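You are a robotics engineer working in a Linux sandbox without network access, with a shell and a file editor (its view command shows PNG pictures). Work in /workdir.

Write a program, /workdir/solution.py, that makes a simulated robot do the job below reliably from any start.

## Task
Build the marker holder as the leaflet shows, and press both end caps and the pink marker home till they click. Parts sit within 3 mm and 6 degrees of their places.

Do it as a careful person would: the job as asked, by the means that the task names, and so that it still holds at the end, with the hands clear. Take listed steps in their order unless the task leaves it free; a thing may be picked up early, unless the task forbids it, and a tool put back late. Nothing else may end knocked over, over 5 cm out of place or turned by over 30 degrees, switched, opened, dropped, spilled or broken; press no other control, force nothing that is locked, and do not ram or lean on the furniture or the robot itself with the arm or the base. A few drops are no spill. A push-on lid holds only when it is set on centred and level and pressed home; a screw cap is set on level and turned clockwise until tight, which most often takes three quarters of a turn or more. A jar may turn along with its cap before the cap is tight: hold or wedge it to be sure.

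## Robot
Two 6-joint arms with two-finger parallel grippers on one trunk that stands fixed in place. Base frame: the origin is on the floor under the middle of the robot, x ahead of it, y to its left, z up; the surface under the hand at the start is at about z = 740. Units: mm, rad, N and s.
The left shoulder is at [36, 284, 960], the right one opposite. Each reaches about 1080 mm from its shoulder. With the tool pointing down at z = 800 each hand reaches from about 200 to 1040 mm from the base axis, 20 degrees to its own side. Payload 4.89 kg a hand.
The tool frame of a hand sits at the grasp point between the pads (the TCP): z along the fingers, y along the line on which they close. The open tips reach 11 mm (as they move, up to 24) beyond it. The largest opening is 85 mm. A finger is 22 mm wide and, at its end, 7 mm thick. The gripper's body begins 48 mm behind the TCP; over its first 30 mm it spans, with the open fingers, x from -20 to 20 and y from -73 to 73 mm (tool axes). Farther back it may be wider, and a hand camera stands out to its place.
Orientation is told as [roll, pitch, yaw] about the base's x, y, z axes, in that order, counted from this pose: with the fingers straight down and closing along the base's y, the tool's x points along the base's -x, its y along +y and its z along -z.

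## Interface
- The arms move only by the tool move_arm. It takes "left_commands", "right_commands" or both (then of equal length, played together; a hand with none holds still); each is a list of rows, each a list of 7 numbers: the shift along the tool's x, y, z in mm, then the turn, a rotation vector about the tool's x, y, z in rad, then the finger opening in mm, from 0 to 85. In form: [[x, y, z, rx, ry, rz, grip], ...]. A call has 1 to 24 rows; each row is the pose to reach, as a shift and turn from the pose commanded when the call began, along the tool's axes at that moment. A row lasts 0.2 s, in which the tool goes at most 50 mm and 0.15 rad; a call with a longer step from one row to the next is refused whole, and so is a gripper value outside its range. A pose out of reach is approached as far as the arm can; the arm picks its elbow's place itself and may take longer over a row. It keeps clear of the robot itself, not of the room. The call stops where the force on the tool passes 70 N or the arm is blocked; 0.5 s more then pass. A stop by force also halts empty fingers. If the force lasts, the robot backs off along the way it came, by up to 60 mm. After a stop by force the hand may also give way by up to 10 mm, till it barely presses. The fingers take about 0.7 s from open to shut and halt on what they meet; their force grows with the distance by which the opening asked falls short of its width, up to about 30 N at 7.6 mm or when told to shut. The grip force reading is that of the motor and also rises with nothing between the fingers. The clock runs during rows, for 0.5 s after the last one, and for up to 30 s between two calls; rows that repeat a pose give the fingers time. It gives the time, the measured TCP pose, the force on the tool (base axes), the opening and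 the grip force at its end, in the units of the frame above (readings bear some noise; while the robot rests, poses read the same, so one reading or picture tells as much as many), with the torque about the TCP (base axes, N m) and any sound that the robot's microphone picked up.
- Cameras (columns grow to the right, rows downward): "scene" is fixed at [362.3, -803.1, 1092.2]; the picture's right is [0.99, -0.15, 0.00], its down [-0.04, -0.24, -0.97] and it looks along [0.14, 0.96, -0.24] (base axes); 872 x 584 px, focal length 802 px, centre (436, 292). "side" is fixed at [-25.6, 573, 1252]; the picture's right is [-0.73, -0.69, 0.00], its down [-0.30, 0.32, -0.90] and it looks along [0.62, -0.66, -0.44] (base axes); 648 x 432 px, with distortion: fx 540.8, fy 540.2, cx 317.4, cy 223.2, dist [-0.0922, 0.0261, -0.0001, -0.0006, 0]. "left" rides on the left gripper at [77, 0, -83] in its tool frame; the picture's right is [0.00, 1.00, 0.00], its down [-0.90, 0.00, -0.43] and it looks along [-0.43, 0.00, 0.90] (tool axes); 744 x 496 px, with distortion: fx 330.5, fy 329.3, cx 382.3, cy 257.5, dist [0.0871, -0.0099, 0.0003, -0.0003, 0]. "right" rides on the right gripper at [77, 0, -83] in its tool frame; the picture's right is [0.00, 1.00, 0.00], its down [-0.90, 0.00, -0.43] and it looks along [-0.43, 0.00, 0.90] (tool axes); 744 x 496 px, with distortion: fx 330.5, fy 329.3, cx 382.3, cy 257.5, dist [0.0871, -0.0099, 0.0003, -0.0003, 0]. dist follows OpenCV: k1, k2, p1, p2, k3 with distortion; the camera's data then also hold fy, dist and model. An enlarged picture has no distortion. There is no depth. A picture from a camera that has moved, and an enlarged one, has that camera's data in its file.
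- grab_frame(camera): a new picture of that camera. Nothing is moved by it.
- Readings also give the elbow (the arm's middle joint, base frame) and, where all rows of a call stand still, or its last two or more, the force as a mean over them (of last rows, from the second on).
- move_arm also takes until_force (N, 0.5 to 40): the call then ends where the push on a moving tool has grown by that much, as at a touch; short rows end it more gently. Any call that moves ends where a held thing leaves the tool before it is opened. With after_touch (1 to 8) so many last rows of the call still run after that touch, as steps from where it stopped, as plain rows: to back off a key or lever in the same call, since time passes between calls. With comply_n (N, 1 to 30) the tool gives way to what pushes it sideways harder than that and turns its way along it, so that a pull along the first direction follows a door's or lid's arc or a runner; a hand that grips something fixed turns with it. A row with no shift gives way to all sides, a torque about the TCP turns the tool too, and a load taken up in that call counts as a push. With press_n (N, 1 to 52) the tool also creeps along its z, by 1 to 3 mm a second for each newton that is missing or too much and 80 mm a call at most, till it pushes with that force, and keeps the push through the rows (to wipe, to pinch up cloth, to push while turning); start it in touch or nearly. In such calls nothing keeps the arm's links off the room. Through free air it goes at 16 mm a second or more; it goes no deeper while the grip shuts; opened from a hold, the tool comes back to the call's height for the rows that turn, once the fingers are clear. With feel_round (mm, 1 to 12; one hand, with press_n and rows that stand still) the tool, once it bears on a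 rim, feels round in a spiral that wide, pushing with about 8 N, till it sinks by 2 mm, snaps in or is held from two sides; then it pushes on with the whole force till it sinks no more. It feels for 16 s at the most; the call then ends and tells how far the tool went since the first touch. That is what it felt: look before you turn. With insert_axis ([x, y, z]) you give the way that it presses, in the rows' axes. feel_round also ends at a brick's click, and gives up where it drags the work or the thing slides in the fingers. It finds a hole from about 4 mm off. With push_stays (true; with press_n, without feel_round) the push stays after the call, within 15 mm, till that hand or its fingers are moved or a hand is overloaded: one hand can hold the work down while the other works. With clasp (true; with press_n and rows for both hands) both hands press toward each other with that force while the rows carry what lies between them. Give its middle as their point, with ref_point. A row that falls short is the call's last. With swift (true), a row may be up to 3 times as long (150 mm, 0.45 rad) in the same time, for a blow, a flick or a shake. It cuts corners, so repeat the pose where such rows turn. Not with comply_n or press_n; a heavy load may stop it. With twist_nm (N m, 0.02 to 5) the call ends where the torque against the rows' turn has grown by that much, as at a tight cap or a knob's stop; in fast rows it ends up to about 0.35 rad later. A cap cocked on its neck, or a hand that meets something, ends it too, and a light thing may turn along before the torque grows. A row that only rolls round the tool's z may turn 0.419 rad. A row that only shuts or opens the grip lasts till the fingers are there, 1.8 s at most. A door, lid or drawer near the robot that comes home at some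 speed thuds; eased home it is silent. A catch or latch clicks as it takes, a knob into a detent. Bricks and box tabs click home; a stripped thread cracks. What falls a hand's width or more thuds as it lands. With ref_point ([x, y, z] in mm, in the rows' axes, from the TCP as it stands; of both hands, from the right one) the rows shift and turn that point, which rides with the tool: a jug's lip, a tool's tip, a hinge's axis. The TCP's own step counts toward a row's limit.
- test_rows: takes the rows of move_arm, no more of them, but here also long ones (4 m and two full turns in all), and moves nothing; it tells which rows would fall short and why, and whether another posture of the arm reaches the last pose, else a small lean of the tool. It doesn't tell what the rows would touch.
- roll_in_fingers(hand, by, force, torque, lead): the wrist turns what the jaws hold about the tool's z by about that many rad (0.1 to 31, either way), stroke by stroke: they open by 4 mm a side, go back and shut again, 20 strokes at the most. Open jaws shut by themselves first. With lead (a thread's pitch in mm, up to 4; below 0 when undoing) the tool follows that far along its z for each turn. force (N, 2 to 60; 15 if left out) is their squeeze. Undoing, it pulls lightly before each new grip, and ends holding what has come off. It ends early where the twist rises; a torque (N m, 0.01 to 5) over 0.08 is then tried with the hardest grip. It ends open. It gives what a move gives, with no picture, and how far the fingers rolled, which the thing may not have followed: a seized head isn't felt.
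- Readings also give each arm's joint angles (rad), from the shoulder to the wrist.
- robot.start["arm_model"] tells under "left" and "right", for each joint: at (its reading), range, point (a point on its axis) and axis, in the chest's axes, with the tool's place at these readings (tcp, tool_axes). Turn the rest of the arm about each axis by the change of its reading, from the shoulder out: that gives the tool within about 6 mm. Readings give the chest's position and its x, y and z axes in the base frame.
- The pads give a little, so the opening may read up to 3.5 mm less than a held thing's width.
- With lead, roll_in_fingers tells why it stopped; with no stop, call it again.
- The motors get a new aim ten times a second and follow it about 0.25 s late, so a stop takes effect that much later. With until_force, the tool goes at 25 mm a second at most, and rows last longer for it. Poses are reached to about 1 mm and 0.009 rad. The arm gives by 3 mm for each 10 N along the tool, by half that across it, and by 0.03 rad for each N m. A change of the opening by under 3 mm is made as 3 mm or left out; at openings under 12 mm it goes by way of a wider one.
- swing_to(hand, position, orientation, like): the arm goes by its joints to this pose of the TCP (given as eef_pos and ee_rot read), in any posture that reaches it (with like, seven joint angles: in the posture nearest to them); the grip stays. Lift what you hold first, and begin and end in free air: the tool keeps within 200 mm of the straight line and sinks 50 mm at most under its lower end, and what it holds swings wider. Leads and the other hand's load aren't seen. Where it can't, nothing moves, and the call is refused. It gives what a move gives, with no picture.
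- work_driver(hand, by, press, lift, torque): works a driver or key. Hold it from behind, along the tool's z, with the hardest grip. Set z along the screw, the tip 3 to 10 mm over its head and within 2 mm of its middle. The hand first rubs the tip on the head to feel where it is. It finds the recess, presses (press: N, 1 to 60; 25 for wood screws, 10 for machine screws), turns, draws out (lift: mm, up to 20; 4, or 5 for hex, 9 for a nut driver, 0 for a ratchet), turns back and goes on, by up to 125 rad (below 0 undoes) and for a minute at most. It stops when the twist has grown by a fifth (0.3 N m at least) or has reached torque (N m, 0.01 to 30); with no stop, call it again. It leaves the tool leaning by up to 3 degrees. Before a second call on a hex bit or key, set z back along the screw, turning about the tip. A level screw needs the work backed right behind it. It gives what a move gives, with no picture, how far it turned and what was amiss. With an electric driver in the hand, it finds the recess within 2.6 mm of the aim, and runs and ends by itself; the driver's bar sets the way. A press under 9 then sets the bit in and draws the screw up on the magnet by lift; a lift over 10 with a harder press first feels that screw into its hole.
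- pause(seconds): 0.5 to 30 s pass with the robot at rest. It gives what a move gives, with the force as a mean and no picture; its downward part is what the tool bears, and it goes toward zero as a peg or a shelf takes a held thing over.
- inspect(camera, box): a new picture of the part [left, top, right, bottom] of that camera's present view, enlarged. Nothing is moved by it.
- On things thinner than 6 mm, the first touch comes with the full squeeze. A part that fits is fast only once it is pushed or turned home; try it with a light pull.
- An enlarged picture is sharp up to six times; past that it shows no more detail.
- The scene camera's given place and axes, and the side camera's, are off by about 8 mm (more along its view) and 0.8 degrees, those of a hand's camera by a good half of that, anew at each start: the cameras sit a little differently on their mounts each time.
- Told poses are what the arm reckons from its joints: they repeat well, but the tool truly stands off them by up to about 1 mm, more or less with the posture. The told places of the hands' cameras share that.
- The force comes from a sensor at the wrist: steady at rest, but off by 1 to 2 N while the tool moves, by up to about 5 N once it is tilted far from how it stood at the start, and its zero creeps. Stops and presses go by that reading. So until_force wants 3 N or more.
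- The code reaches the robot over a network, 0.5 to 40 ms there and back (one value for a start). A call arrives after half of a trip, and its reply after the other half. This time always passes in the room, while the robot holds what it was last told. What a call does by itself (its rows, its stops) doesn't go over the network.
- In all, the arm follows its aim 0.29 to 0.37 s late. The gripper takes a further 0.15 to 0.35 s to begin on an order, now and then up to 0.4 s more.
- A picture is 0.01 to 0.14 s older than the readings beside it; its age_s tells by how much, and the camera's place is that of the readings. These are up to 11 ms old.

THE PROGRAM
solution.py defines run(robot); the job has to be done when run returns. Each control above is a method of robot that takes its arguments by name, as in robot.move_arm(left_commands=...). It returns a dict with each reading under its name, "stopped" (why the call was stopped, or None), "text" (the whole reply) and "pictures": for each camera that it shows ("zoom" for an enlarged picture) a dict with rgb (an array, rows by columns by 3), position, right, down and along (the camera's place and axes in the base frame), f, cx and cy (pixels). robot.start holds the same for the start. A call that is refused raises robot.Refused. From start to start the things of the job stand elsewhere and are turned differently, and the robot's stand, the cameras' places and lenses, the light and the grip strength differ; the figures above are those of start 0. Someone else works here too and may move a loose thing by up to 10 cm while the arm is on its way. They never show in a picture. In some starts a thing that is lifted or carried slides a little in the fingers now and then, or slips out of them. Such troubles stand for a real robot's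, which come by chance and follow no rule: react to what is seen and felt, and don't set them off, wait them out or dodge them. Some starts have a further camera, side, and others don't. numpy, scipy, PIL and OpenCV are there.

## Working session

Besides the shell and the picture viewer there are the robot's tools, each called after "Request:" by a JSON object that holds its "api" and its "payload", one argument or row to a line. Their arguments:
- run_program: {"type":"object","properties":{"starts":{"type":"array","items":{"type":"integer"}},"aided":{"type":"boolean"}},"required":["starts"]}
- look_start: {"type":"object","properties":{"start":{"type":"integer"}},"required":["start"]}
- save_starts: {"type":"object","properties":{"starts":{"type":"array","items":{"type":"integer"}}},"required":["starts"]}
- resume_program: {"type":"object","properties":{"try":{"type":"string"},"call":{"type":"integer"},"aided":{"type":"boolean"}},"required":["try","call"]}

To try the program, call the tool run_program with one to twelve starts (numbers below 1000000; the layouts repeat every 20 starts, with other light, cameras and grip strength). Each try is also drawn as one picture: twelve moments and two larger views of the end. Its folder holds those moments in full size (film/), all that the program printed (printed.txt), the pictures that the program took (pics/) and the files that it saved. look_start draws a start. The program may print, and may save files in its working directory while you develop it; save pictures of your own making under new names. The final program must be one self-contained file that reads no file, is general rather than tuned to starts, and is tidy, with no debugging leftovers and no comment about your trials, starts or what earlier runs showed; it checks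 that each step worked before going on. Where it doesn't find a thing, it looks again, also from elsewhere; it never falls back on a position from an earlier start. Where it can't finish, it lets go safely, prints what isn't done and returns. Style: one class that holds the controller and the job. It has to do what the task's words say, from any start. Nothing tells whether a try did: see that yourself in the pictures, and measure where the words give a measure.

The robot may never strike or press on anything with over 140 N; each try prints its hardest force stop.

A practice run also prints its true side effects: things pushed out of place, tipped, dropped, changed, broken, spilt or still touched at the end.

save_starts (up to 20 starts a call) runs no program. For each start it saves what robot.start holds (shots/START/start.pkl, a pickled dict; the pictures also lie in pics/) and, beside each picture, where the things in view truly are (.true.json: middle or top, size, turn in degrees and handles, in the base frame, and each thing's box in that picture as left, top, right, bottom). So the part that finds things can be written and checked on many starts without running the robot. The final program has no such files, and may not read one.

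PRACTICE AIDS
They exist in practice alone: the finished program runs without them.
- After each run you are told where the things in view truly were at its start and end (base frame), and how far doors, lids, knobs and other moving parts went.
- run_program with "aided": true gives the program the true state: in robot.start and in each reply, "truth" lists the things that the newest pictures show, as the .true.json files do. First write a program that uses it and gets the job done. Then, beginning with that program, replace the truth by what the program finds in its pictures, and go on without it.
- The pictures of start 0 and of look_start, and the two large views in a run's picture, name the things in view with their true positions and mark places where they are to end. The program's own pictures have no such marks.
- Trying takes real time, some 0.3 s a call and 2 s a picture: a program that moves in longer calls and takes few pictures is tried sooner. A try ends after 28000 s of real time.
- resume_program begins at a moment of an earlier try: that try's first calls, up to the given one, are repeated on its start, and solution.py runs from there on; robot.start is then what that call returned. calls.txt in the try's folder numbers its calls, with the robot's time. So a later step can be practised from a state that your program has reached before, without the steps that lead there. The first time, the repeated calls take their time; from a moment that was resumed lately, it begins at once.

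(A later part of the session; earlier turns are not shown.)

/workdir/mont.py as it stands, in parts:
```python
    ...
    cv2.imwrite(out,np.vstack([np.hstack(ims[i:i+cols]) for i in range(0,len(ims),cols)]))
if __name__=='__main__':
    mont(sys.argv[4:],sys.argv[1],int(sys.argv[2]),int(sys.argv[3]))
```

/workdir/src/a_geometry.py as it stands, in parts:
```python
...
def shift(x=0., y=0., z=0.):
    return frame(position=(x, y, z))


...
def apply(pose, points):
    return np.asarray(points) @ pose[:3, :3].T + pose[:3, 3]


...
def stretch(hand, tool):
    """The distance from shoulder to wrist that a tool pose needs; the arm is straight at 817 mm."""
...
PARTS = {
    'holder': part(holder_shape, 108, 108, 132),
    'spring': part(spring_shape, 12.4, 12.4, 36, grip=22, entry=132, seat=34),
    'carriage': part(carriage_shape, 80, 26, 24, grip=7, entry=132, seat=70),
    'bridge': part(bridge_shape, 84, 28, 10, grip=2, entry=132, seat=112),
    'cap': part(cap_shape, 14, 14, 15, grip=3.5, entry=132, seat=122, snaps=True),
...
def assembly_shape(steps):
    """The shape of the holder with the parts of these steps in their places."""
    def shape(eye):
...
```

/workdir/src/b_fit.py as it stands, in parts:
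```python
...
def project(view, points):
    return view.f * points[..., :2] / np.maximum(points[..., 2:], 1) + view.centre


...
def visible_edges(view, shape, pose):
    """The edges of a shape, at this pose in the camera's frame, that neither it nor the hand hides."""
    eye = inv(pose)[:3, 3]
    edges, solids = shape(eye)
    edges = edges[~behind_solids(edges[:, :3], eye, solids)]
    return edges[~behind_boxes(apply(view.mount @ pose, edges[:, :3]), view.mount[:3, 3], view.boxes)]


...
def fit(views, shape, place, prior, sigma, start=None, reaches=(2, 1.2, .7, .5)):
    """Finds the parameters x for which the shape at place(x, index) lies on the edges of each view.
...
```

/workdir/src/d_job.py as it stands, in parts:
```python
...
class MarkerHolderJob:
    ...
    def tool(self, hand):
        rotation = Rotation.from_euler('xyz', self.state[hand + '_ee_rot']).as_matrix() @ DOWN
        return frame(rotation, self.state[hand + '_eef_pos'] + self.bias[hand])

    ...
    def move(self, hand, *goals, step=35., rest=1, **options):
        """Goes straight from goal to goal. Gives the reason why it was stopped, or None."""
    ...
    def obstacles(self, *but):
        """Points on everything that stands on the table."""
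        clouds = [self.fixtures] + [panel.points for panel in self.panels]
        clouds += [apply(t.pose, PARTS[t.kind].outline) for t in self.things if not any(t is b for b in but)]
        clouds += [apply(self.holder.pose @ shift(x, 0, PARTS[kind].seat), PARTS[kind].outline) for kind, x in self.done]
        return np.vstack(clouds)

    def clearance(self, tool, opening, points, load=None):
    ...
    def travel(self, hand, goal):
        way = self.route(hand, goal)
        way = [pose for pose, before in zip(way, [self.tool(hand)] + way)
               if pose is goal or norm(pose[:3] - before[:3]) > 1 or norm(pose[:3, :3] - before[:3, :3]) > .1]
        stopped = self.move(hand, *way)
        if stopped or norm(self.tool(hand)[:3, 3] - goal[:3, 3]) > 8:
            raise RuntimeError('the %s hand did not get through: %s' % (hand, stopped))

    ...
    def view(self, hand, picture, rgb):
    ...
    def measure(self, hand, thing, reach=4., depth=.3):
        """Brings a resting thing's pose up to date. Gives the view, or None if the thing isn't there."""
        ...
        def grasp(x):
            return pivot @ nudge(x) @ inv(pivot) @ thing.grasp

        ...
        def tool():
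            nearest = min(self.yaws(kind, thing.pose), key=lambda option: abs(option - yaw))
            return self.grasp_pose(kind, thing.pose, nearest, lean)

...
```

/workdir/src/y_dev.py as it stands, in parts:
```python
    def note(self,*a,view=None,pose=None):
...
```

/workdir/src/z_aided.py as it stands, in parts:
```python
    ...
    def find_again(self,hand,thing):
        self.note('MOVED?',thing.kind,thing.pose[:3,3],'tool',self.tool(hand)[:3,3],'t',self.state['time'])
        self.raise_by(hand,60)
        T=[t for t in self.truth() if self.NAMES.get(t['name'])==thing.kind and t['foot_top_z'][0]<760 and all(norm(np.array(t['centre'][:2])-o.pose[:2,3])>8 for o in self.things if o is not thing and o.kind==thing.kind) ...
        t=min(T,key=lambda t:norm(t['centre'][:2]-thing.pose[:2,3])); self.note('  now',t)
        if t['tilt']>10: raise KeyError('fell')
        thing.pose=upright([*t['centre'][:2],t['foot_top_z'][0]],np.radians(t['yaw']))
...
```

```bash
cd /workdir; cat src/d_job.py src/z_aided.py src/y_dev.py
```

```text
# ---------------------------------------------------------------- the job

class MarkerHolderJob:
    """The controller and the job. A RuntimeError means that an attempt has to be given up."""

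    def __init__(self, robot):
        self.robot = robot
        self.state = dict(robot.start)
        self.optics = {hand: robot.start['pictures'][hand] for hand in HANDS}
        self.opening = dict.fromkeys(HANDS, FULLY_OPEN)
        self.bias = {hand: np.zeros(3) for hand in HANDS}
        self.lens = {}
        self.active = None
        self.held = None
        self.sounds = ''
        self.things = []
        self.panels = []
        self.fixtures = np.zeros((0, 3))
        self.done = []

    # ---- moving

    def tool(self, hand):
        rotation = Rotation.from_euler('xyz', self.state[hand + '_ee_rot']).as_matrix() @ DOWN
        return frame(rotation, self.state[hand + '_eef_pos'] + self.bias[hand])

    def rows(self, hand, origin, poses):
        steps = [inv(origin) @ pose for pose in poses]
        return [[*map(float, s[:3, 3]), *map(float, rotvec(s[:3, :3])), float(self.opening[hand])] for s in steps]

    def move(self, hand, *goals, step=35., rest=1, **options):
        """Goes straight from goal to goal. Gives the reason why it was stopped, or None."""
        origin = last = self.tool(hand)
        path = []
        for goal in goals:
            way, spin = goal[:3, 3] - last[:3, 3], rotvec(last[:3, :3].T @ goal[:3, :3])
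            count = int(max(1, np.ceil(norm(way) / step - .2), np.ceil(norm(spin) / .12)))
            path += [frame(last[:3, :3] @ turn(spin * k / count), last[:3, 3] + way * k / count)
                     for k in range(1, count + 1)]
            last = goal
        path += [last] * rest
        for first in range(0, len(path), 24):
            poses = path[first:first + 24]
            reply = self.robot.move_arm(**{hand + '_commands': self.rows(hand, origin, poses)}, **options)
            self.state.update(reply)
            self.sounds += ' '.join(line for line in reply['text'].splitlines() if line.startswith('heard'))
            if reply['stopped']:
                return reply['stopped']
            origin = poses[-1]
        return None

    def raise_by(self, hand, height, **options):
        return self.move(hand, shift(z=height) @ self.tool(hand), **options)

    def grip(self, hand, opening):
        self.opening[hand] = min(opening, FULLY_OPEN)
        self.move(hand, self.tool(hand), rest=2)
        return self.state[hand + '_gripper_width']

    def settle(self, hand, position):
        """The arm's aim moves in whole millimetres: creeps to the step that is nearest to position."""
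        for _ in range(6):
            error = position - self.tool(hand)[:3, 3]
            creep = np.where(np.abs(error) > 1.4, error, .5 * np.sign(error) * (np.abs(error) > [.6, .6, .9]))
            if not creep.any():
                break
            self.move(hand, shift(*creep) @ self.tool(hand))

    def in_reach(self, hand, poses):
        if max(stretch(hand, pose) for pose in poses) > 812:
            return False
        start = self.tool(hand)
        middle = pointing((start[:3, 3] + poses[0][:3, 3]) / 2, (heading(start) + heading(poses[0])) / 2)
        rows = self.rows(hand, start, [middle, *poses])
        try:
            text = self.robot.test_rows(**{hand + '_commands': rows})['text']
        except self.robot.Refused:
            return True
        short = text.partition('fall short: row')[2].partition('(')[0]
        return short.strip() in ('', '1')

    # ---- keeping clear

    @property
    def holder(self):
        return next(thing for thing in self.things if thing.kind == 'holder')

    def obstacles(self, *but):
        """Points on everything that stands on the table."""
        clouds = [self.fixtures] + [panel.points for panel in self.panels]
        clouds += [apply(t.pose, PARTS[t.kind].outline) for t in self.things if not any(t is b for b in but)]
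        clouds += [apply(self.holder.pose @ shift(x, 0, PARTS[kind].seat), PARTS[kind].outline) for kind, x in self.done]
        return np.vstack(clouds)

    def clearance(self, tool, opening, points, load=None):
        boxes = hand_boxes(opening)
        if load is not None:
            outline = apply(load.grasp, PARTS[load.kind].outline)
            boxes = np.vstack([boxes, np.r_[(outline.max(0) + outline.min(0)) / 2, np.ptp(outline, axis=0) / 2]])
        local = apply(inv(tool), points)
        local = local[(np.abs(local - [20, 0, -60]) < [150, 140, 230]).all(1)]
        return gap(boxes, local).min(initial=50.)

    def route(self, hand, goal):
        """The lowest way up, across and down to goal that keeps clear of everything."""
        start, points = self.tool(hand), self.obstacles(self.held)
        floor = max(start[2, 3], goal[2, 3])
        inward = np.array([60, 420 * HANDS[hand], 0]) - (start[:3, 3] + goal[:3, 3]) / 2 * [1, 1, 0]
        best = -1, None
        for rise in (0, 30, 60, 100, 150, 210, 280):
            for detour in (0, 80, 160):
                way = [pointing(at_height(start, floor + rise)[:3, 3] * (1 - k) + at_height(goal, floor + rise)[:3, 3] * k
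                                + detour * (1 - abs(2 * k - 1)) * inward / norm(inward),
                                heading(start) * (1 - k) + heading(goal) * k, leaning(start) * (1 - k) + leaning(goal) * k)
                       for k in np.linspace(0, 1, 25)]
                if max(stretch(hand, pose) for pose in way) > 814:
                    continue
                room = min(self.clearance(pose, self.opening[hand], points, self.held) for pose in way[1:-1])
                ends = min(self.clearance(pose, self.opening[hand], points, self.held) for pose in way[::24])
                if room > best[0]:
                    best = room, [way[0], way[12], way[24], goal]
                if room >= min(25, max(ends - 2, 14)):
                    return [way[0], way[12], way[24], goal]
        if best[0] < 5:
            raise RuntimeError('there is no clear way for the %s hand' % hand)
        return best[1]

    def travel(self, hand, goal):
        way = self.route(hand, goal)
        way = [pose for pose, before in zip(way, [self.tool(hand)] + way)
               if pose is goal or norm(pose[:3] - before[:3]) > 1 or norm(pose[:3, :3] - before[:3, :3]) > .1]
        stopped = self.move(hand, *way)
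        if stopped or norm(self.tool(hand)[:3, 3] - goal[:3, 3]) > 8:
            raise RuntimeError('the %s hand did not get through: %s' % (hand, stopped))

    def park(self, hand):
        self.travel(hand, pointing((380, 520 * HANDS[hand], TABLE + 340)))

    def engage(self, hand):
        """Makes this the working hand, with the other one out of its way."""
        if self.active != hand:
            self.park(next(other for other in HANDS if other != hand))
            self.active = hand

    # ---- looking

    def view(self, hand, picture, rgb):
        axes = Rotation.from_matrix(np.transpose([picture[name] for name in ('right', 'down', 'along')])).as_matrix()
        told, lens = frame(axes, picture['position']), self.lens.get(hand, np.eye(4))
        tool = told @ inv(MOUNT)
        self.bias[hand] = tool[:3, 3] - self.state[hand + '_eef_pos']
        return SimpleNamespace(rgb=rgb, tone=cv2.GaussianBlur(np.log(rgb.astype(np.float32) + 25), (0, 0), .9),
                               f=picture['f'], centre=np.array([picture['cx'], picture['cy']]) - .5,
                               told=told, camera=told @ lens, tool=tool, mount=MOUNT @ lens,
                               boxes=hand_boxes(self.state[hand + '_gripper_width'])[4:])

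    def look_at(self, hand, kind, pose, margin=6.):
        """An enlarged view of a thing that is about at pose."""
        optics = self.optics[hand]
        points = apply(inv(self.tool(hand) @ MOUNT @ self.lens.get(hand, np.eye(4))) @ pose, PARTS[kind].outline)
        rays = np.clip(points[:, :2] / np.maximum(points[:, 2:], 20), -1.5, 1.5)
        square = (rays ** 2).sum(1)[:, None]
        pixels = rays * (1 + optics['dist'][0] * square + optics['dist'][1] * square ** 2) * optics['f']
        size = np.array(optics['rgb'].shape[1::-1])
        share = (np.ptp(pixels, axis=0) + 2 * margin * optics['f'] / np.median(points[:, 2])) / size
        half = size / 2 * np.clip(share.max(), .17, 1)
        middle = np.clip((pixels.min(0) + pixels.max(0)) / 2 + [optics['cx'], optics['cy']], half, size - half)
        box = [int(value) for value in (*(middle - half), *(middle + half))]
        picture = self.robot.inspect(camera=hand, box=box)['pictures']['zoom']
        return self.view(hand, picture, picture['rgb'])

    def shape_of(self, thing):
        return assembly_shape(self.done) if thing.kind == 'holder' else PARTS[thing.kind].shape

    def measure(self, hand, thing, reach=4., depth=.3):
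        """Brings a resting thing's pose up to date. Gives the view, or None if the thing isn't there."""
        view = self.look_at(hand, thing.kind, thing.pose, reach + 4)
        turns = (0.,) if PARTS[thing.kind].round else (-.04, 0., .04)
        pose, match = locate(view, self.shape_of(thing), thing.pose, reach, turns, depth)
        self.note('measure', thing.kind, pose[:3, 3], pose[:3, 3] - thing.pose[:3, 3], match, view=view, pose=pose)  # DEV
        if match < .45:
            return None
        thing.pose = pose
        return view

    def viewpoint(self, hand, target, yaw, lean, distance):
        """A free tool pose of this yaw and lean from which the camera sees target at this distance, or None."""
        points, tool = self.obstacles(self.held), pointing((0, 0, 0), yaw, lean)
        rays = sorted(((u, v) for u in (0, .25, -.25, .5, -.5) for v in (-.25, -.1, -.4, .02)),
                      key=lambda ray: np.hypot(ray[0], ray[1] + .25))
        for limit in (790, 810):
            for ray in rays:
                tool[:3, 3] = target - tool[:3, :3] @ apply(MOUNT, distance * np.r_[ray, 1] / norm(np.r_[ray, 1]))
                if (stretch(hand, tool) < limit and self.clearance(tool, self.opening[hand], points, self.held) > 25
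                        and self.in_reach(hand, [tool])):
                    return tool
        return None

    def calibrate(self, hand):
        """Finds how the camera sits on the hand, from views of the holder at several turns and leans."""
        self.grip(hand, FULLY_OPEN)
        shape, views, poses = self.shape_of(self.holder), [], []
        distance = 280 + 60 * (len(self.done) == len(STEPS))
        for yaw, lean, extra in ((0, .3, 0), (-1.1, 0, 0), (0, -.25, 20), (1.1, 0, 0), (0, 0, 70), (-.6, .25, 0), (.6, .25, 0)):
            tool = self.viewpoint(hand, apply(self.holder.pose, [0, 0, 45]), yaw, lean, distance + extra)
            if tool is None or len(views) == 5:
                continue
            self.travel(hand, tool)
            view = self.measure(hand, self.holder, reach=18, depth=4)
            if view is None:
                self.find_again(hand, self.holder)
                raise RuntimeError('the holder is not where it was')
            views.append(view)
            poses.append(self.holder.pose)
        if len(views) < 3:
            raise RuntimeError('the %s hand cannot see the holder from enough sides' % hand)
        middle = np.mean([pose[:3, 3] for pose in poses], 0)

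        def place(x, i):
            return inv(shift(*x[10 + 3 * i:13 + 3 * i]) @ views[i].told @ nudge(x[4:10])) @ upright(x[:3], x[3])

        prior = np.r_[middle[:2], TABLE, heading(poses[-1]), np.zeros(6 + 3 * len(views))]
        start = np.r_[middle, prior[3:10], np.ravel([middle - pose[:3, 3] for pose in poses])]
        sigma = np.r_[10, 10, 1, .05, [4] * 3, [.008] * 3, [.15] * 3 * len(views)]
        for slack in (30, 5, 1):
            start, match = fit(views, shape, place, prior, sigma * np.r_[[1] * 10, [slack] * 3 * len(views)], start,
                               (1.5, .7) if slack > 1 else (1, .6, .5))
        self.note('calibrate', hand, start[:4], start[4:7], start[7:10] * 1000, np.abs(start[10:]).max(), match)  # DEV
        if match.min() < .45 or np.abs(start[10:]).max() > 1:
            raise RuntimeError('the views of the holder disagree')
        self.lens[hand] = nudge(start[4:10])
        self.holder.pose = upright(start[:3], start[3])

    def in_hand(self, hand):
        """Measures how the held part sits in the fingers. Gives the view, or None if it is gone."""
        thing, spec = self.held, PARTS[self.held.kind]
        if self.state[hand + '_gripper_width'] < spec.width - 4:
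            return None
        view = self.look_at(hand, thing.kind, self.tool(hand) @ thing.grasp, 10)
        to_camera, pivot = inv(view.mount), shift(z=TIP - 6)

        def grasp(x):
            return pivot @ nudge(x) @ inv(pivot) @ thing.grasp

        x, match = fit([view], spec.shape, lambda x, _: to_camera @ grasp(x), np.zeros(6), [2, .3, 2, .003, .05, .003],
                       reaches=(5, 4, 3, 2, 1.2, .7, .5))
        self.note('in hand', thing.kind, x[:3], x[3:] * 1000, match, self.state[hand + '_gripper_width'], view=view, pose=view.tool @ grasp(x))  # DEV
        thing.grasp = grasp(x)
        return view

    # ---- planning

    def grasp_pose(self, kind, pose, yaw, lean):
        """The tool pose that holds a part standing at pose."""
        tool = pointing((0, 0, 0), yaw, lean)
        tool[:3, 3] = pose[:3, 3] + [0, 0, PARTS[kind].grip + 11 * abs(np.sin(lean))] - TIP * tool[:3, 2]
        return tool

    def yaws(self, kind, pose):
        options = np.radians(np.arange(-105, 106, 15)) if PARTS[kind].round else heading(pose) + np.pi * np.arange(-1, 2)
        return [yaw for yaw in options if abs(yaw) < 2]

    def best_yaw(self, hand, kind, pose, lean, points, lift):
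        """Ranks the hand's yaws for holding a part at pose and lifting it. Gives (cost, yaw) pairs."""
        ranked = []
        for yaw in self.yaws(kind, pose):
            tool = self.grasp_pose(kind, pose, yaw, lean)
            need = max(stretch(hand, shift(z=z) @ tool) for z in (0, lift))
            room = min(self.clearance(shift(z=z) @ tool, PARTS[kind].width + 20, points) for z in (0, 30, 60))
            if need < 810 and room > 2:
                ranked.append((.3 * abs(yaw) + max(need - 740, 0) / 25 + max(20 - room, 0) ** 2 / 60, yaw))
        return sorted(ranked)

    def plan(self, thing, x):
        """Chooses the hand, its lean and its yaws for taking a part and for fitting it at x."""
        kind, spec = thing.kind, PARTS[thing.kind]
        lowest = max(spec.seat, 46)
        goal = self.holder.pose @ shift(x, 0, lowest)
        around, above = self.obstacles(thing), self.obstacles(thing)
        above = above[(above[:, 2] > goal[2, 3] + spec.grip) & (norm(above[:, :2] - goal[:2, 3], axis=1) > 10)]
        options = []
        for hand in HANDS:
            for lean in (0, .12, -.12, .24, -.24, .36, -.36):
                takes = self.best_yaw(hand, kind, thing.pose, lean, around, 130)
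                fits = self.best_yaw(hand, kind, goal, lean, above, 160 - lowest)
                extra = 8 * abs(lean) + .5 * (hand != self.active) + .7 * (hand not in self.lens)
                options += [(a + b + extra, hand, lean, take, put) for a, take in takes[::2] for b, put in fits[:1]]
                if options and min(options)[0] < 8 * abs(lean):
                    break
        for _, hand, lean, take, put in sorted(options)[:20]:
            tools = [self.grasp_pose(kind, thing.pose, take, lean), self.grasp_pose(kind, goal, put, lean)]
            if all(self.in_reach(hand, [shift(z=100) @ tool, tool]) for tool in tools):
                self.note('plan', kind, hand, lean, take, put, _)  # DEV
                return hand, lean, take, put
        raise RuntimeError('no hand can take the %s to the holder' % kind)

    # ---- the steps

    def pick(self, hand, thing, yaw, lean):
        kind, spec = thing.kind, PARTS[thing.kind]

        def tool():
            nearest = min(self.yaws(kind, thing.pose), key=lambda option: abs(option - yaw))
            return self.grasp_pose(kind, thing.pose, nearest, lean)

        self.opening[hand] = spec.width + 20
        views = []
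        for height, reach in ((130, 14), (45, 5), (0, 3)):
            if height > 100:
                self.travel(hand, shift(z=height) @ tool())
            elif self.move(hand, shift(z=height) @ tool(), step=25 if height else 8, **({} if height else {'until_force': 8})):
                raise RuntimeError('the hand met something on its way to the %s' % kind)
            views.append(self.measure(hand, thing, reach))
            if views[-1] is None:
                self.find_again(hand, thing)
                raise RuntimeError('the %s is not where it was' % kind)
        self.settle(hand, tool()[:3, 3])
        width = self.grip(hand, 0)
        if abs(width - spec.width) > 2.5:
            raise RuntimeError('the fingers did not close on the %s' % kind)
        if spec.round:
            thing.pose = upright(thing.pose[:3, 3], heading(self.tool(hand)))
        thing.grasp = inv(self.tool(hand)) @ thing.pose
        thing.grasp[1, 3] = 0
        self.held = thing
        self.check_held(hand)
        self.check_held(hand, self.raise_by(hand, 40, step=10))

    def check_held(self, hand, stopped=None):
        view = self.in_hand(hand)
        if view is None:
            raise RuntimeError('the %s has left the fingers (%s)' % (self.held.kind, stopped))
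        return view

    def fitting_pose(self, x, height, yaw):
        """The tool pose that holds the held part upright at x on the holder with its foot at height."""
        thing = self.held
        if not PARTS[thing.kind].round:
            yaw = heading(self.holder.pose) + np.pi * np.round((yaw - heading(self.holder.pose)) / np.pi)
        tool = pointing((0, 0, 0), yaw, np.arctan2(-thing.grasp[0, 2], -thing.grasp[2, 2]))
        tool[:3, 3] = apply(self.holder.pose, [x, 0, height]) - tool[:3, :3] @ thing.grasp[:3, 3]
        return tool

    def line_up(self, hand, x, yaw):
        """Brings the held part right over its place, from views of both."""
        spec, points = PARTS[self.held.kind], self.obstacles(self.held)
        above = self.fitting_pose(x, 158, yaw)
        asides = [shift(*above[:2, :2] @ side) @ above for side in ((-45, 0), (-20, 45), (-20, -45), (0, 50), (0, -50))]
        free = [tool for tool in asides
                if stretch(hand, tool) < 805 and self.clearance(tool, self.opening[hand], points, self.held) > 15]
        self.travel(hand, (free + [above])[0])
        self.check_held(hand)
        if self.measure(hand, self.holder, 6) is None:
            self.find_again(hand, self.holder)
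            raise RuntimeError('the holder is not where it was')
        self.move(hand, self.fitting_pose(x, 158, yaw), self.fitting_pose(x, spec.entry + 10, yaw), step=15)
        view = self.check_held(hand)
        foot = apply(self.holder.pose, [x, 0, spec.entry + 2])
        position = foot - view.tool[:3, :3] @ self.held.grasp[:3, 3]
        self.move(hand, frame(self.tool(hand)[:3, :3], position), step=4)
        self.settle(hand, position)
        self.note('lined up', self.tool(hand)[:3, 3] - position, stretch(hand, self.tool(hand)))  # DEV

    def foot_height(self, hand):
        return (self.tool(hand) @ self.held.grasp)[2, 3] - self.holder.pose[2, 3]

    def lower(self, hand, height, step, force=7):
        """Lowers the held part's foot to height unless it is held up. Tells whether it got there."""
        self.raise_by(hand, height - self.foot_height(hand), step=step, rest=0, until_force=force)
        self.note('lower', height, self.foot_height(hand), self.state[hand + '_wrist_force'])  # DEV
        return self.foot_height(hand) < height + 2

    def insert(self, hand):
        kind, spec = self.held.kind, PARTS[self.held.kind]
        stages = {'spring': [(124, 1), (116, 3), (106, 1.5), (46, 4)], 'carriage': [(116, 3), (106, 1.5), (76, 4), (69.5, 1)],
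                  'bridge': [(124, 1), (111.5, 1)], 'cap': [(123.5, 1)], 'marker': [(114, 1.5), (98, 3), (88, 1), (77, 2)]}
        for height, step in stages[kind]:
            if not self.lower(hand, height, step):
                raise RuntimeError('the %s does not go on' % kind)
        if spec.snaps:
            self.sounds, pushed = '', 0
            while 'snap' not in self.sounds and pushed < 30 and self.state[hand + '_wrist_force'][2] < 35:
                self.raise_by(hand, -3, step=1)
                pushed += 3
            self.note('press', self.sounds, self.foot_height(hand), self.state[hand + '_wrist_force'])  # DEV
            self.raise_by(hand, max(self.state[hand + '_wrist_force'][2] - 3, 0) * .3, step=2)
        self.grip(hand, spec.width + 12)
        self.things = [thing for thing in self.things if thing is not self.held]
        self.held = None
        self.raise_by(hand, max(self.holder.pose[2, 3] + 185 - self.tool(hand)[2, 3], 45), step=20)

    def do_step(self, kind, x):
        loose = [thing for thing in self.things if thing.kind == kind]
        thing = min(loose, key=lambda thing: apart(thing.pose, self.holder.pose))
        hand, lean, take, put = self.plan(thing, x)
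        self.engage(hand)
        if hand not in self.lens:
            self.calibrate(hand)
        self.pick(hand, thing, take, lean)
        self.line_up(hand, x, put)
        self.insert(hand)
        self.done.append((kind, x))

    NAMES={'holder base':'holder','coil spring':'spring','blue carriage':'carriage','red bridge':'bridge','end cap':'cap','pink marker':'marker'}
    def truth(self):
        out={}
        for cam in ('scene','side','left','right'):
            try: r=self.robot.grab_frame(camera=cam)
            except self.robot.Refused: continue
            for t in r['truth']: out[t['name'],tuple(t['centre'])]=t
        return list(out.values())
    def survey(self):
        self.things=[]
        for t in list({(t['name'],tuple(t['centre'])):t for t in self.robot.start['truth']+self.truth()}.values()):
            if t['name'] in self.NAMES: self.things.append(SimpleNamespace(kind=self.NAMES[t['name']],pose=upright([*t['centre'][:2],t['foot_top_z'][0]],np.radians(t['yaw']))))
            if t['name']=='holder leaflet':
                u,h=np.meshgrid(np.arange(-210,211,20),np.arange(0,266,15)); self.panels.append(SimpleNamespace(points=apply(upright([*t['centre'][:2],740],np.radians(t['yaw'])),np.c_[u.ravel(),h.ravel()*.5-96,h.ravel()])))
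    def find_again(self,hand,thing):
        self.note('MOVED?',thing.kind,thing.pose[:3,3],'tool',self.tool(hand)[:3,3],'t',self.state['time'])
        self.raise_by(hand,60)
        T=[t for t in self.truth() if self.NAMES.get(t['name'])==thing.kind and t['foot_top_z'][0]<760 and all(norm(np.array(t['centre'][:2])-o.pose[:2,3])>8 for o in self.things if o is not thing and o.kind==thing.kind)]
        t=min(T,key=lambda t:norm(t['centre'][:2]-thing.pose[:2,3])); self.note('  now',t)
        if t['tilt']>10: raise KeyError('fell')
        thing.pose=upright([*t['centre'][:2],t['foot_top_z'][0]],np.radians(t['yaw']))
    def run(self):
        self.survey()
        for kind,x in STEPS:
            for k in range(3):
                try: self.do_step(kind,x); break
                except RuntimeError as e:
                    self.note('FAIL',e,'t',self.state['time'],self.sounds,self.tool(self.active)[:3,3])
                    if self.held is not None:
                        if self.state[self.active+'_gripper_width']>8: 
                            self.note([t for t in self.truth() if self.NAMES.get(t['name'])==kind]); return
                        t,self.held=self.held,None; self.robot.pause(seconds=2); self.find_again(self.active,t)
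            else: return
        self.note('ALL DONE')

    def note(self,*a,view=None,pose=None):
        import pickle
        np.set_printoptions(precision=2,suppress=True,linewidth=200)
        tag=''
        if view is not None:
            self.count=getattr(self,'count',0)+1; tag='#%d'%self.count
            d={k:v for k,v in vars(view).items() if k not in('tone','rgb')}; d['png']=cv2.imencode('.jpg',view.rgb,[1,97])[1]
            with open('views.pkl','ab') as f: pickle.dump((self.count,a[:2],d,pose,list(self.done)),f)
        with open('log.txt','a') as f: print('%.0f'%self.state['time'],*[round(float(x),2) if isinstance(x,float) else x for x in a],tag,file=f)


def run(robot):
    MarkerHolderJob(robot).run()
```

```bash
cd /workdir; for d in runs/011_start*; do echo == $d; ls $d; cat $d/log.txt; cat $d/printed.txt; done
```

```text
== runs/011_start1
calls.txt
film
film.png
log.txt
pics
printed.txt
solution.py
views.pkl
0 plan spring left 0 -0.26 0.0 1.28 
6 measure holder [ 477.53 -157.54  740.1 ] [-4.47  0.46  0.1 ] 0.5981486 #1
10 measure holder [ 481.37 -153.65  741.75] [3.84 3.88 1.65] 0.65886027 #2
13 measure holder [ 478.51 -157.09  742.01] [-2.87 -3.44  0.26] 0.5952456 #3
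16 measure holder [ 479.39 -162.17  742.17] [ 0.89 -5.08  0.16] 0.68944716 #4
20 measure holder [ 478.17 -156.55  741.83] [-1.22  5.62 -0.34] 0.6636808 #5
20 calibrate left [ 482.54 -158.47  739.78   -0.67] [2.61 3.94 4.19] [  2.2  -13.71   2.97] 0.15 [0.84 0.9  0.89 0.89 0.88] 
24 measure spring [524.66  26.72 739.98] [ 0.66 -0.28 -0.02] 0.6101939 #6
25 measure spring [523.76  26.43 739.95] [-0.91 -0.29 -0.03] 0.61621845 #7
28 measure spring [521.56  26.95 739.92] [-2.19  0.52 -0.03] 0.61146814 #8
33 in hand spring [-1.69  0.43  1.41] [  -0.29 -136.69   -0.02] [0.7] 12.3 #9
34 in hand spring [ 0.36  0.2  -0.28] [ 0.1  -9.26 -0.02] [0.87] 12.3 #10
38 in hand spring [ 0.04  0.09 -0.1 ] [ -0.04 -32.23  -0.02] [0.79] 12.3 #11
38 measure holder [ 482.62 -158.24  739.85] [0.08 0.23 0.07] 0.9561696 #12
39 in hand spring [-0.08 -0.01 -0.31] [  0.   -35.05   0.  ] [0.86] 12.3 #13
41 lined up [-0.11  0.49 -0.09] 694.08 
42 lower 124 132.41 [0.3, 0.0, 2.3] 
42 FAIL the spring does not go on t 42.5  [ 506.84 -176.82  918.32] 
42 [{'name': 'coil spring', 'centre': [504.0, -176.0, 891.0], 'size': [13.0, 12.0, 36.0], 'yaw': 106.0, 'tilt': 10, 'foot_top_z': [872.0, 910.0]}, {'name': 'coil spring', 'centre': [533.0, 165.0, 758.0], 'size': [13.0, 12.0, 36.0], 'yaw': 11.0, 'tilt': 0, 'foot_top_z': [740.0, 776.0]}] 
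== runs/011_start4
calls.txt
film
film.png
log.txt
pics
printed.txt
solution.py
views.pkl
0 plan spring left 0 0.0 -0.79 1.44 
8 measure holder [751.38 108.13 740.84] [-3.62 -8.87  0.84] 0.6977855 #1
11 measure holder [747.25 115.9  741.86] [-4.13  7.77  1.03] 0.74444866 #2
14 measure holder [752.39 108.39 742.57] [ 5.14 -7.51  0.71] 0.73498595 #3
18 measure holder [761.1  108.6  742.02] [ 8.71  0.21 -0.55] 0.76527804 #4
21 measure holder [751.33 108.19 741.52] [-9.76 -0.4  -0.5 ] 0.79346067 #5
21 calibrate left [756.05 115.8  739.83  -1.47] [7.7  0.22 3.37] [-8.59 -0.97  3.46] 0.14 [0.84 0.89 0.88 0.89 0.88] 
24 measure spring [818.83 222.78 740.  ] [ 0.83 -1.22 -0.  ] 0.7014192 #6
26 measure spring [818.73 223.02 740.  ] [-0.1   0.24  0.  ] 0.7020654 #7
28 measure spring [818.9  222.86 739.99] [ 0.16 -0.16 -0.  ] 0.8079555 #8
30 in hand spring [ 0.48 -0.43  0.95] [   0.56 -129.47    0.03] [0.57] 12.5 #9
32 in hand spring [-0.54 -0.16  0.65] [-0.06  6.8  -0.02] [0.74] 12.5 #10
36 in hand spring [ 0.64 -0.21  0.71] [ -0.4  -31.76  -0.07] [0.71] 12.5 #11
36 measure holder [756.11 115.53 739.76] [ 0.06 -0.27 -0.07] 0.9293986 #12
37 in hand spring [ 0.06 -0.04  0.38] [-0.47 -4.48 -0.08] [0.73] 12.5 #13
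39 lined up [ 0.08 -0.34 -0.12] 737.81 
41 lower 124 129.97 [0.5, 0.4, 0.9] 
41 FAIL the spring does not go on t 41.1  [762.67  83.09 917.95] 
41 [{'name': 'coil spring', 'centre': [935.0, -99.0, 758.0], 'size': [13.0, 12.0, 36.0], 'yaw': -85.0, 'tilt': 0, 'foot_top_z': [740.0, 776.0]}, {'name': 'coil spring', 'centre': [758.0, 87.0, 891.0], 'size': [13.0, 12.0, 36.0], 'yaw': 56.0, 'tilt': 9, 'foot_top_z': [872.0, 909.0]}] 
== runs/011_start6
calls.txt
film
film.png
log.txt
pics
printed.txt
solution.py
views.pkl
0 plan spring left 0 -0.26 0.0 1.32 
8 measure holder [343.77 -82.95 733.13] [ 7.77 -0.95 -6.87] 0.73295987 #1
11 measure holder [337.01 -85.03 730.81] [-6.76 -2.09 -2.32] 0.77196693 #2
15 measure holder [339.36 -83.   729.87] [ 2.35  2.03 -0.94] 0.9150424 #3
18 measure holder [341.55 -77.91 731.03] [2.19 5.09 1.16] 0.8667982 #4
22 measure holder [341.43 -83.13 731.01] [-0.12 -5.22 -0.02] 0.8719559 #5
22 calibrate left [337.44 -80.37 739.61   0.44] [ 2.91 -0.7  -9.71] [-2.5  -0.75 -1.18] 0.18 [0.79 0.87 0.9  0.85 0.88] 
25 measure spring [486.06  22.64 740.  ] [ 2.06  1.64 -0.  ] 0.6867877 #6
27 measure spring [484.94  22.76 739.98] [-1.12  0.12 -0.02] 0.62774503 #7
30 measure spring [486.07  22.49 739.95] [ 1.12 -0.27 -0.03] 0.7918306 #8
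34 in hand spring [0.35 0.21 1.97] [   0.05 -137.58    0.  ] [0.78] 12.4 #9
36 in hand spring [-0.36  0.06  0.06] [ -0.05 -79.13  -0.01] [0.82] 12.4 #10
38 in hand spring [0.09 0.02 0.01] [-0.07 -3.47 -0.02] [0.82] 12.4 #11
38 measure holder [337.57 -80.17 739.4 ] [ 0.14  0.19 -0.21] 0.9168054 #12
40 in hand spring [ 0.64 -0.01  0.84] [  0.05 -37.3    0.01] [0.85] 12.4 #13
41 lined up [-0.06 -0.03 -0.38] 537.27 
44 lower 124 130.43 [-0.3, -0.5, 1.1] 
44 FAIL the spring does not go on t 43.7  [368.52 -67.78 917.85] 
44 [{'name': 'coil spring', 'centre': [361.0, -69.0, 891.0], 'size': [13.0, 12.0, 36.0], 'yaw': 110.0, 'tilt': 12, 'foot_top_z': [872.0, 910.0]}, {'name': 'coil spring', 'centre': [538.0, 80.0, 758.0], 'size': [13.0, 12.0, 36.0], 'yaw': 120.0, 'tilt': 0, 'foot_top_z': [740.0, 776.0]}] 
```

```bash
cd /workdir; cat mont.py; cat > ov.py <<'EOF'
"""python3 ov.py RUN out cols width idx... : overlays of logged views"""
import sys,pickle,cv2,numpy as np
src=open('src/a_geometry.py').read()+open('src/b_fit.py').read()
exec(src)
def load(run):
    out={}
    with open('runs/%s/views.pkl'%run,'rb') as f:
        while True:
            try: c,tag,d,pose,done=pickle.load(f)
            except EOFError: break
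            v=SimpleNamespace(**d); v.tag=tag; v.pose=pose; v.done=done; out[c]=v
    return out
def prep(v):
    if not hasattr(v,'rgb'):
        v.rgb=cv2.imdecode(v.png,1); v.tone=cv2.GaussianBlur(np.log(v.rgb.astype(np.float32)+25),(0,0),.9)
    return v
def overlay(v,shape=None,pose=None,col=(0,255,0),img=None):
    prep(v)
    if img is None: img=np.ascontiguousarray(v.rgb.copy())
    pose=v.pose if pose is None else pose
    if pose is None: return img
    if shape is None: shape=assembly_shape(v.done) if v.tag[1]=='holder' else PARTS[v.tag[1]].shape
    P=inv(v.camera)@pose
    e=visible_edges(v,shape,P)
    for p in project(v,apply(P,e[:,:3])): cv2.circle(img,(int(p[0]*8),int(p[1]*8)),8,col,-1,cv2.LINE_AA,3)
    return img
def sheet(imgs,out,cols,width,labels=None):
    ims=[]
    for i,im in enumerate(imgs):
        im=cv2.resize(im,(width,int(width*im.shape[0]/im.shape[1])),interpolation=cv2.INTER_AREA)
        if labels: cv2.putText(im,str(labels[i]),(4,16),0,.5,(255,255,0),1,cv2.LINE_AA)
        ims.append(im)
    h=max(i.shape[0] for i in ims); rows=-(-len(ims)//cols)
    S=np.zeros((rows*h,cols*width,3),np.uint8)
    for i,im in enumerate(ims): S[i//cols*h:i//cols*h+im.shape[0],i%cols*width:(i%cols+1)*width]=im
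    cv2.imwrite(out,S[...,::-1])
if __name__=='__main__':
    V=load(sys.argv[1]); idx=[int(a) for a in sys.argv[5:]]
    sheet([overlay(V[abs(i)]) if i>0 else prep(V[-i]).rgb for i in idx],sys.argv[2],int(sys.argv[3]),int(sys.argv[4]),['#%d %s'%(abs(i),V[abs(i)].tag) for i in idx])
EOF
python3 ov.py 011_start6 my/a.png 3 520 7 8 9 10 -10 13
```

```text
import cv2,numpy as np,sys
def mont(files,out,cols,w):
    ims=[]
    for f in files:
        im=cv2.imread(f) if isinstance(f,str) else f
        h=int(im.shape[0]*w/im.shape[1]); ims.append(cv2.resize(im,(w,h),interpolation=cv2.INTER_AREA))
    H=max(i.shape[0] for i in ims)
    ims=[cv2.copyMakeBorder(i,0,H-i.shape[0],0,0,cv2.BORDER_CONSTANT) for i in ims]
    while len(ims)%cols: ims.append(np.zeros_like(ims[0]))
    cv2.imwrite(out,np.vstack([np.hstack(ims[i:i+cols]) for i in range(0,len(ims),cols)]))
if __name__=='__main__':
    mont(sys.argv[4:],sys.argv[1],int(sys.argv[2]),int(sys.argv[3]))
```

View /workdir/my/a.png

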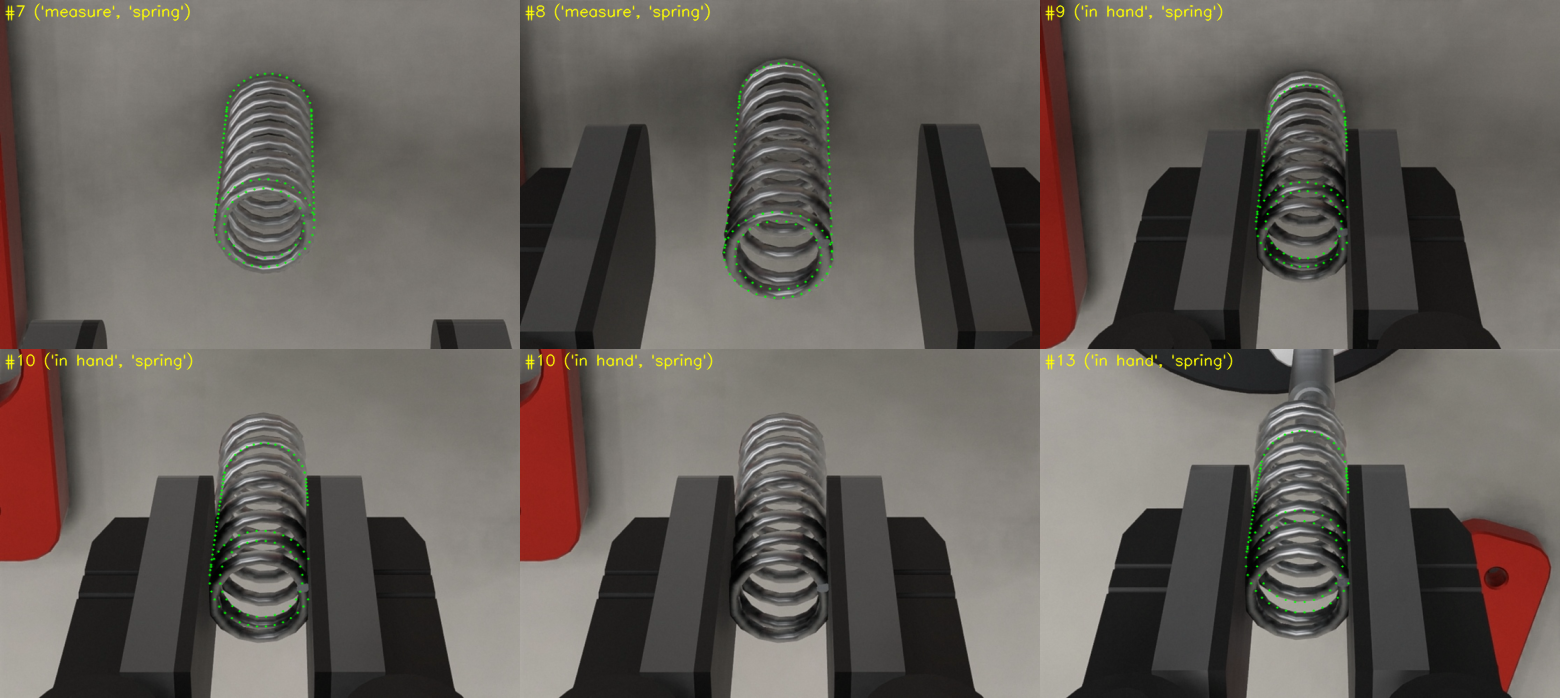

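```bash
cd /workdir; python3 - <<'EOF'
import re
s=open('src/d_job.py').read()
s=s.replace("""        x, match = fit([view], spec.shape, lambda x, _: to_camera @ grasp(x), np.zeros(6), [2, .3, 2, .003, .05, .003],
                       reaches=(5, 4, 3, 2, 1.2, .7, .5))
""","""        x, match = fit([view], spec.shape, lambda x, _: to_camera @ grasp(x), np.zeros(6), [1, .3, .5, .003, .003, .003],
                       reaches=(1, .6, .5) if thing.kind == 'spring' else (3, 2, 1, .6, .5))
        self.true_grasp(view, thing)  # DEV
""")
s=s.replace("""        picture = self.robot.inspect(camera=hand, box=box)['pictures']['zoom']
""","""        reply = self.robot.inspect(camera=hand, box=box)
        self.last_truth = reply.get('truth')  # DEV
        picture = reply['pictures']['zoom']
""")
s=s.replace("""        views = []
        for height, reach in ((130, 14), (45, 5), (0, 3)):
            if height > 100:
                self.travel(hand, shift(z=height) @ tool())
            elif self.move(hand, shift(z=height) @ tool(), step=25 if height else 8, **({} if height else {'until_force': 8})):
                raise RuntimeError('the hand met something on its way to the %s' % kind)
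            views.append(self.measure(hand, thing, reach))
            if views[-1] is None:
                self.find_again(hand, thing)
                raise RuntimeError('the %s is not where it was' % kind)
""","""        views, points = [], self.obstacles()
        asides = [shift(*tool()[:2, :2] @ side, 110) @ tool() for side in ((-60, 80), (-60, -80), (-40, 50), (-40, -50))]
        free = [t for t in asides if stretch(hand, t) < 805 and self.clearance(t, self.opening[hand], points) > 15]
        for height, reach in ((130, 14), (45, 5), (0, 3)):
            if height > 100:
                self.travel(hand, (free + [shift(z=height) @ tool()])[0])
            elif height:
                self.travel(hand, shift(z=height) @ tool())
            elif self.move(hand, shift(z=height) @ tool(), step=8, until_force=8):
                raise RuntimeError('the hand met something on its way to the %s' % kind)
            views.append(self.measure(hand, thing, reach))
            if views[-1] is None:
                self.find_again(hand, thing)
                raise RuntimeError('the %s is not where it was' % kind)
            if kind == 'spring':
                base = thing.pose
                x, match = fit(views, spec.shape, lambda x, i: inv(views[i].camera) @ shift(*x) @ base, np.zeros(3), [3, 3, .3], reaches=(3, 2, 1.2, .7, .5))
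                thing.pose = shift(*x) @ base
                self.note('joint', thing.pose[:3, 3], x, match)  # DEV
""")
open('src/d_job.py','w').write(s)
s=open('src/y_dev.py').read()
s=s.replace("\n\ndef run(robot)","""
    def true_grasp(self,view,thing):
        names={'holder base':'holder','coil spring':'spring','blue carriage':'carriage','red bridge':'bridge','end cap':'cap','pink marker':'marker'}
        T=[t for t in self.last_truth or [] if names.get(t['name'])==thing.kind]
        if T:
            t=min(T,key=lambda t:norm(t['centre']-view.tool[:3,3]))
            self.note('   TRUE middle in tool',apply(inv(view.tool),t['centre']).round(1),'tilt',t['tilt'],'mine',apply(thing.grasp,[0,0,PARTS[thing.kind].height/2]).round(1))


def run(robot)""")
open('src/y_dev.py','w').write(s)
EOF
cat > mk.sh <<'EOF'
cd /workdir; cat src/a_geometry.py src/b_fit.py src/d_job.py src/z_aided.py src/y_dev.py > solution.py; python3 -c "import solution"
EOF
sh mk.sh
```

```text
(no output)
```

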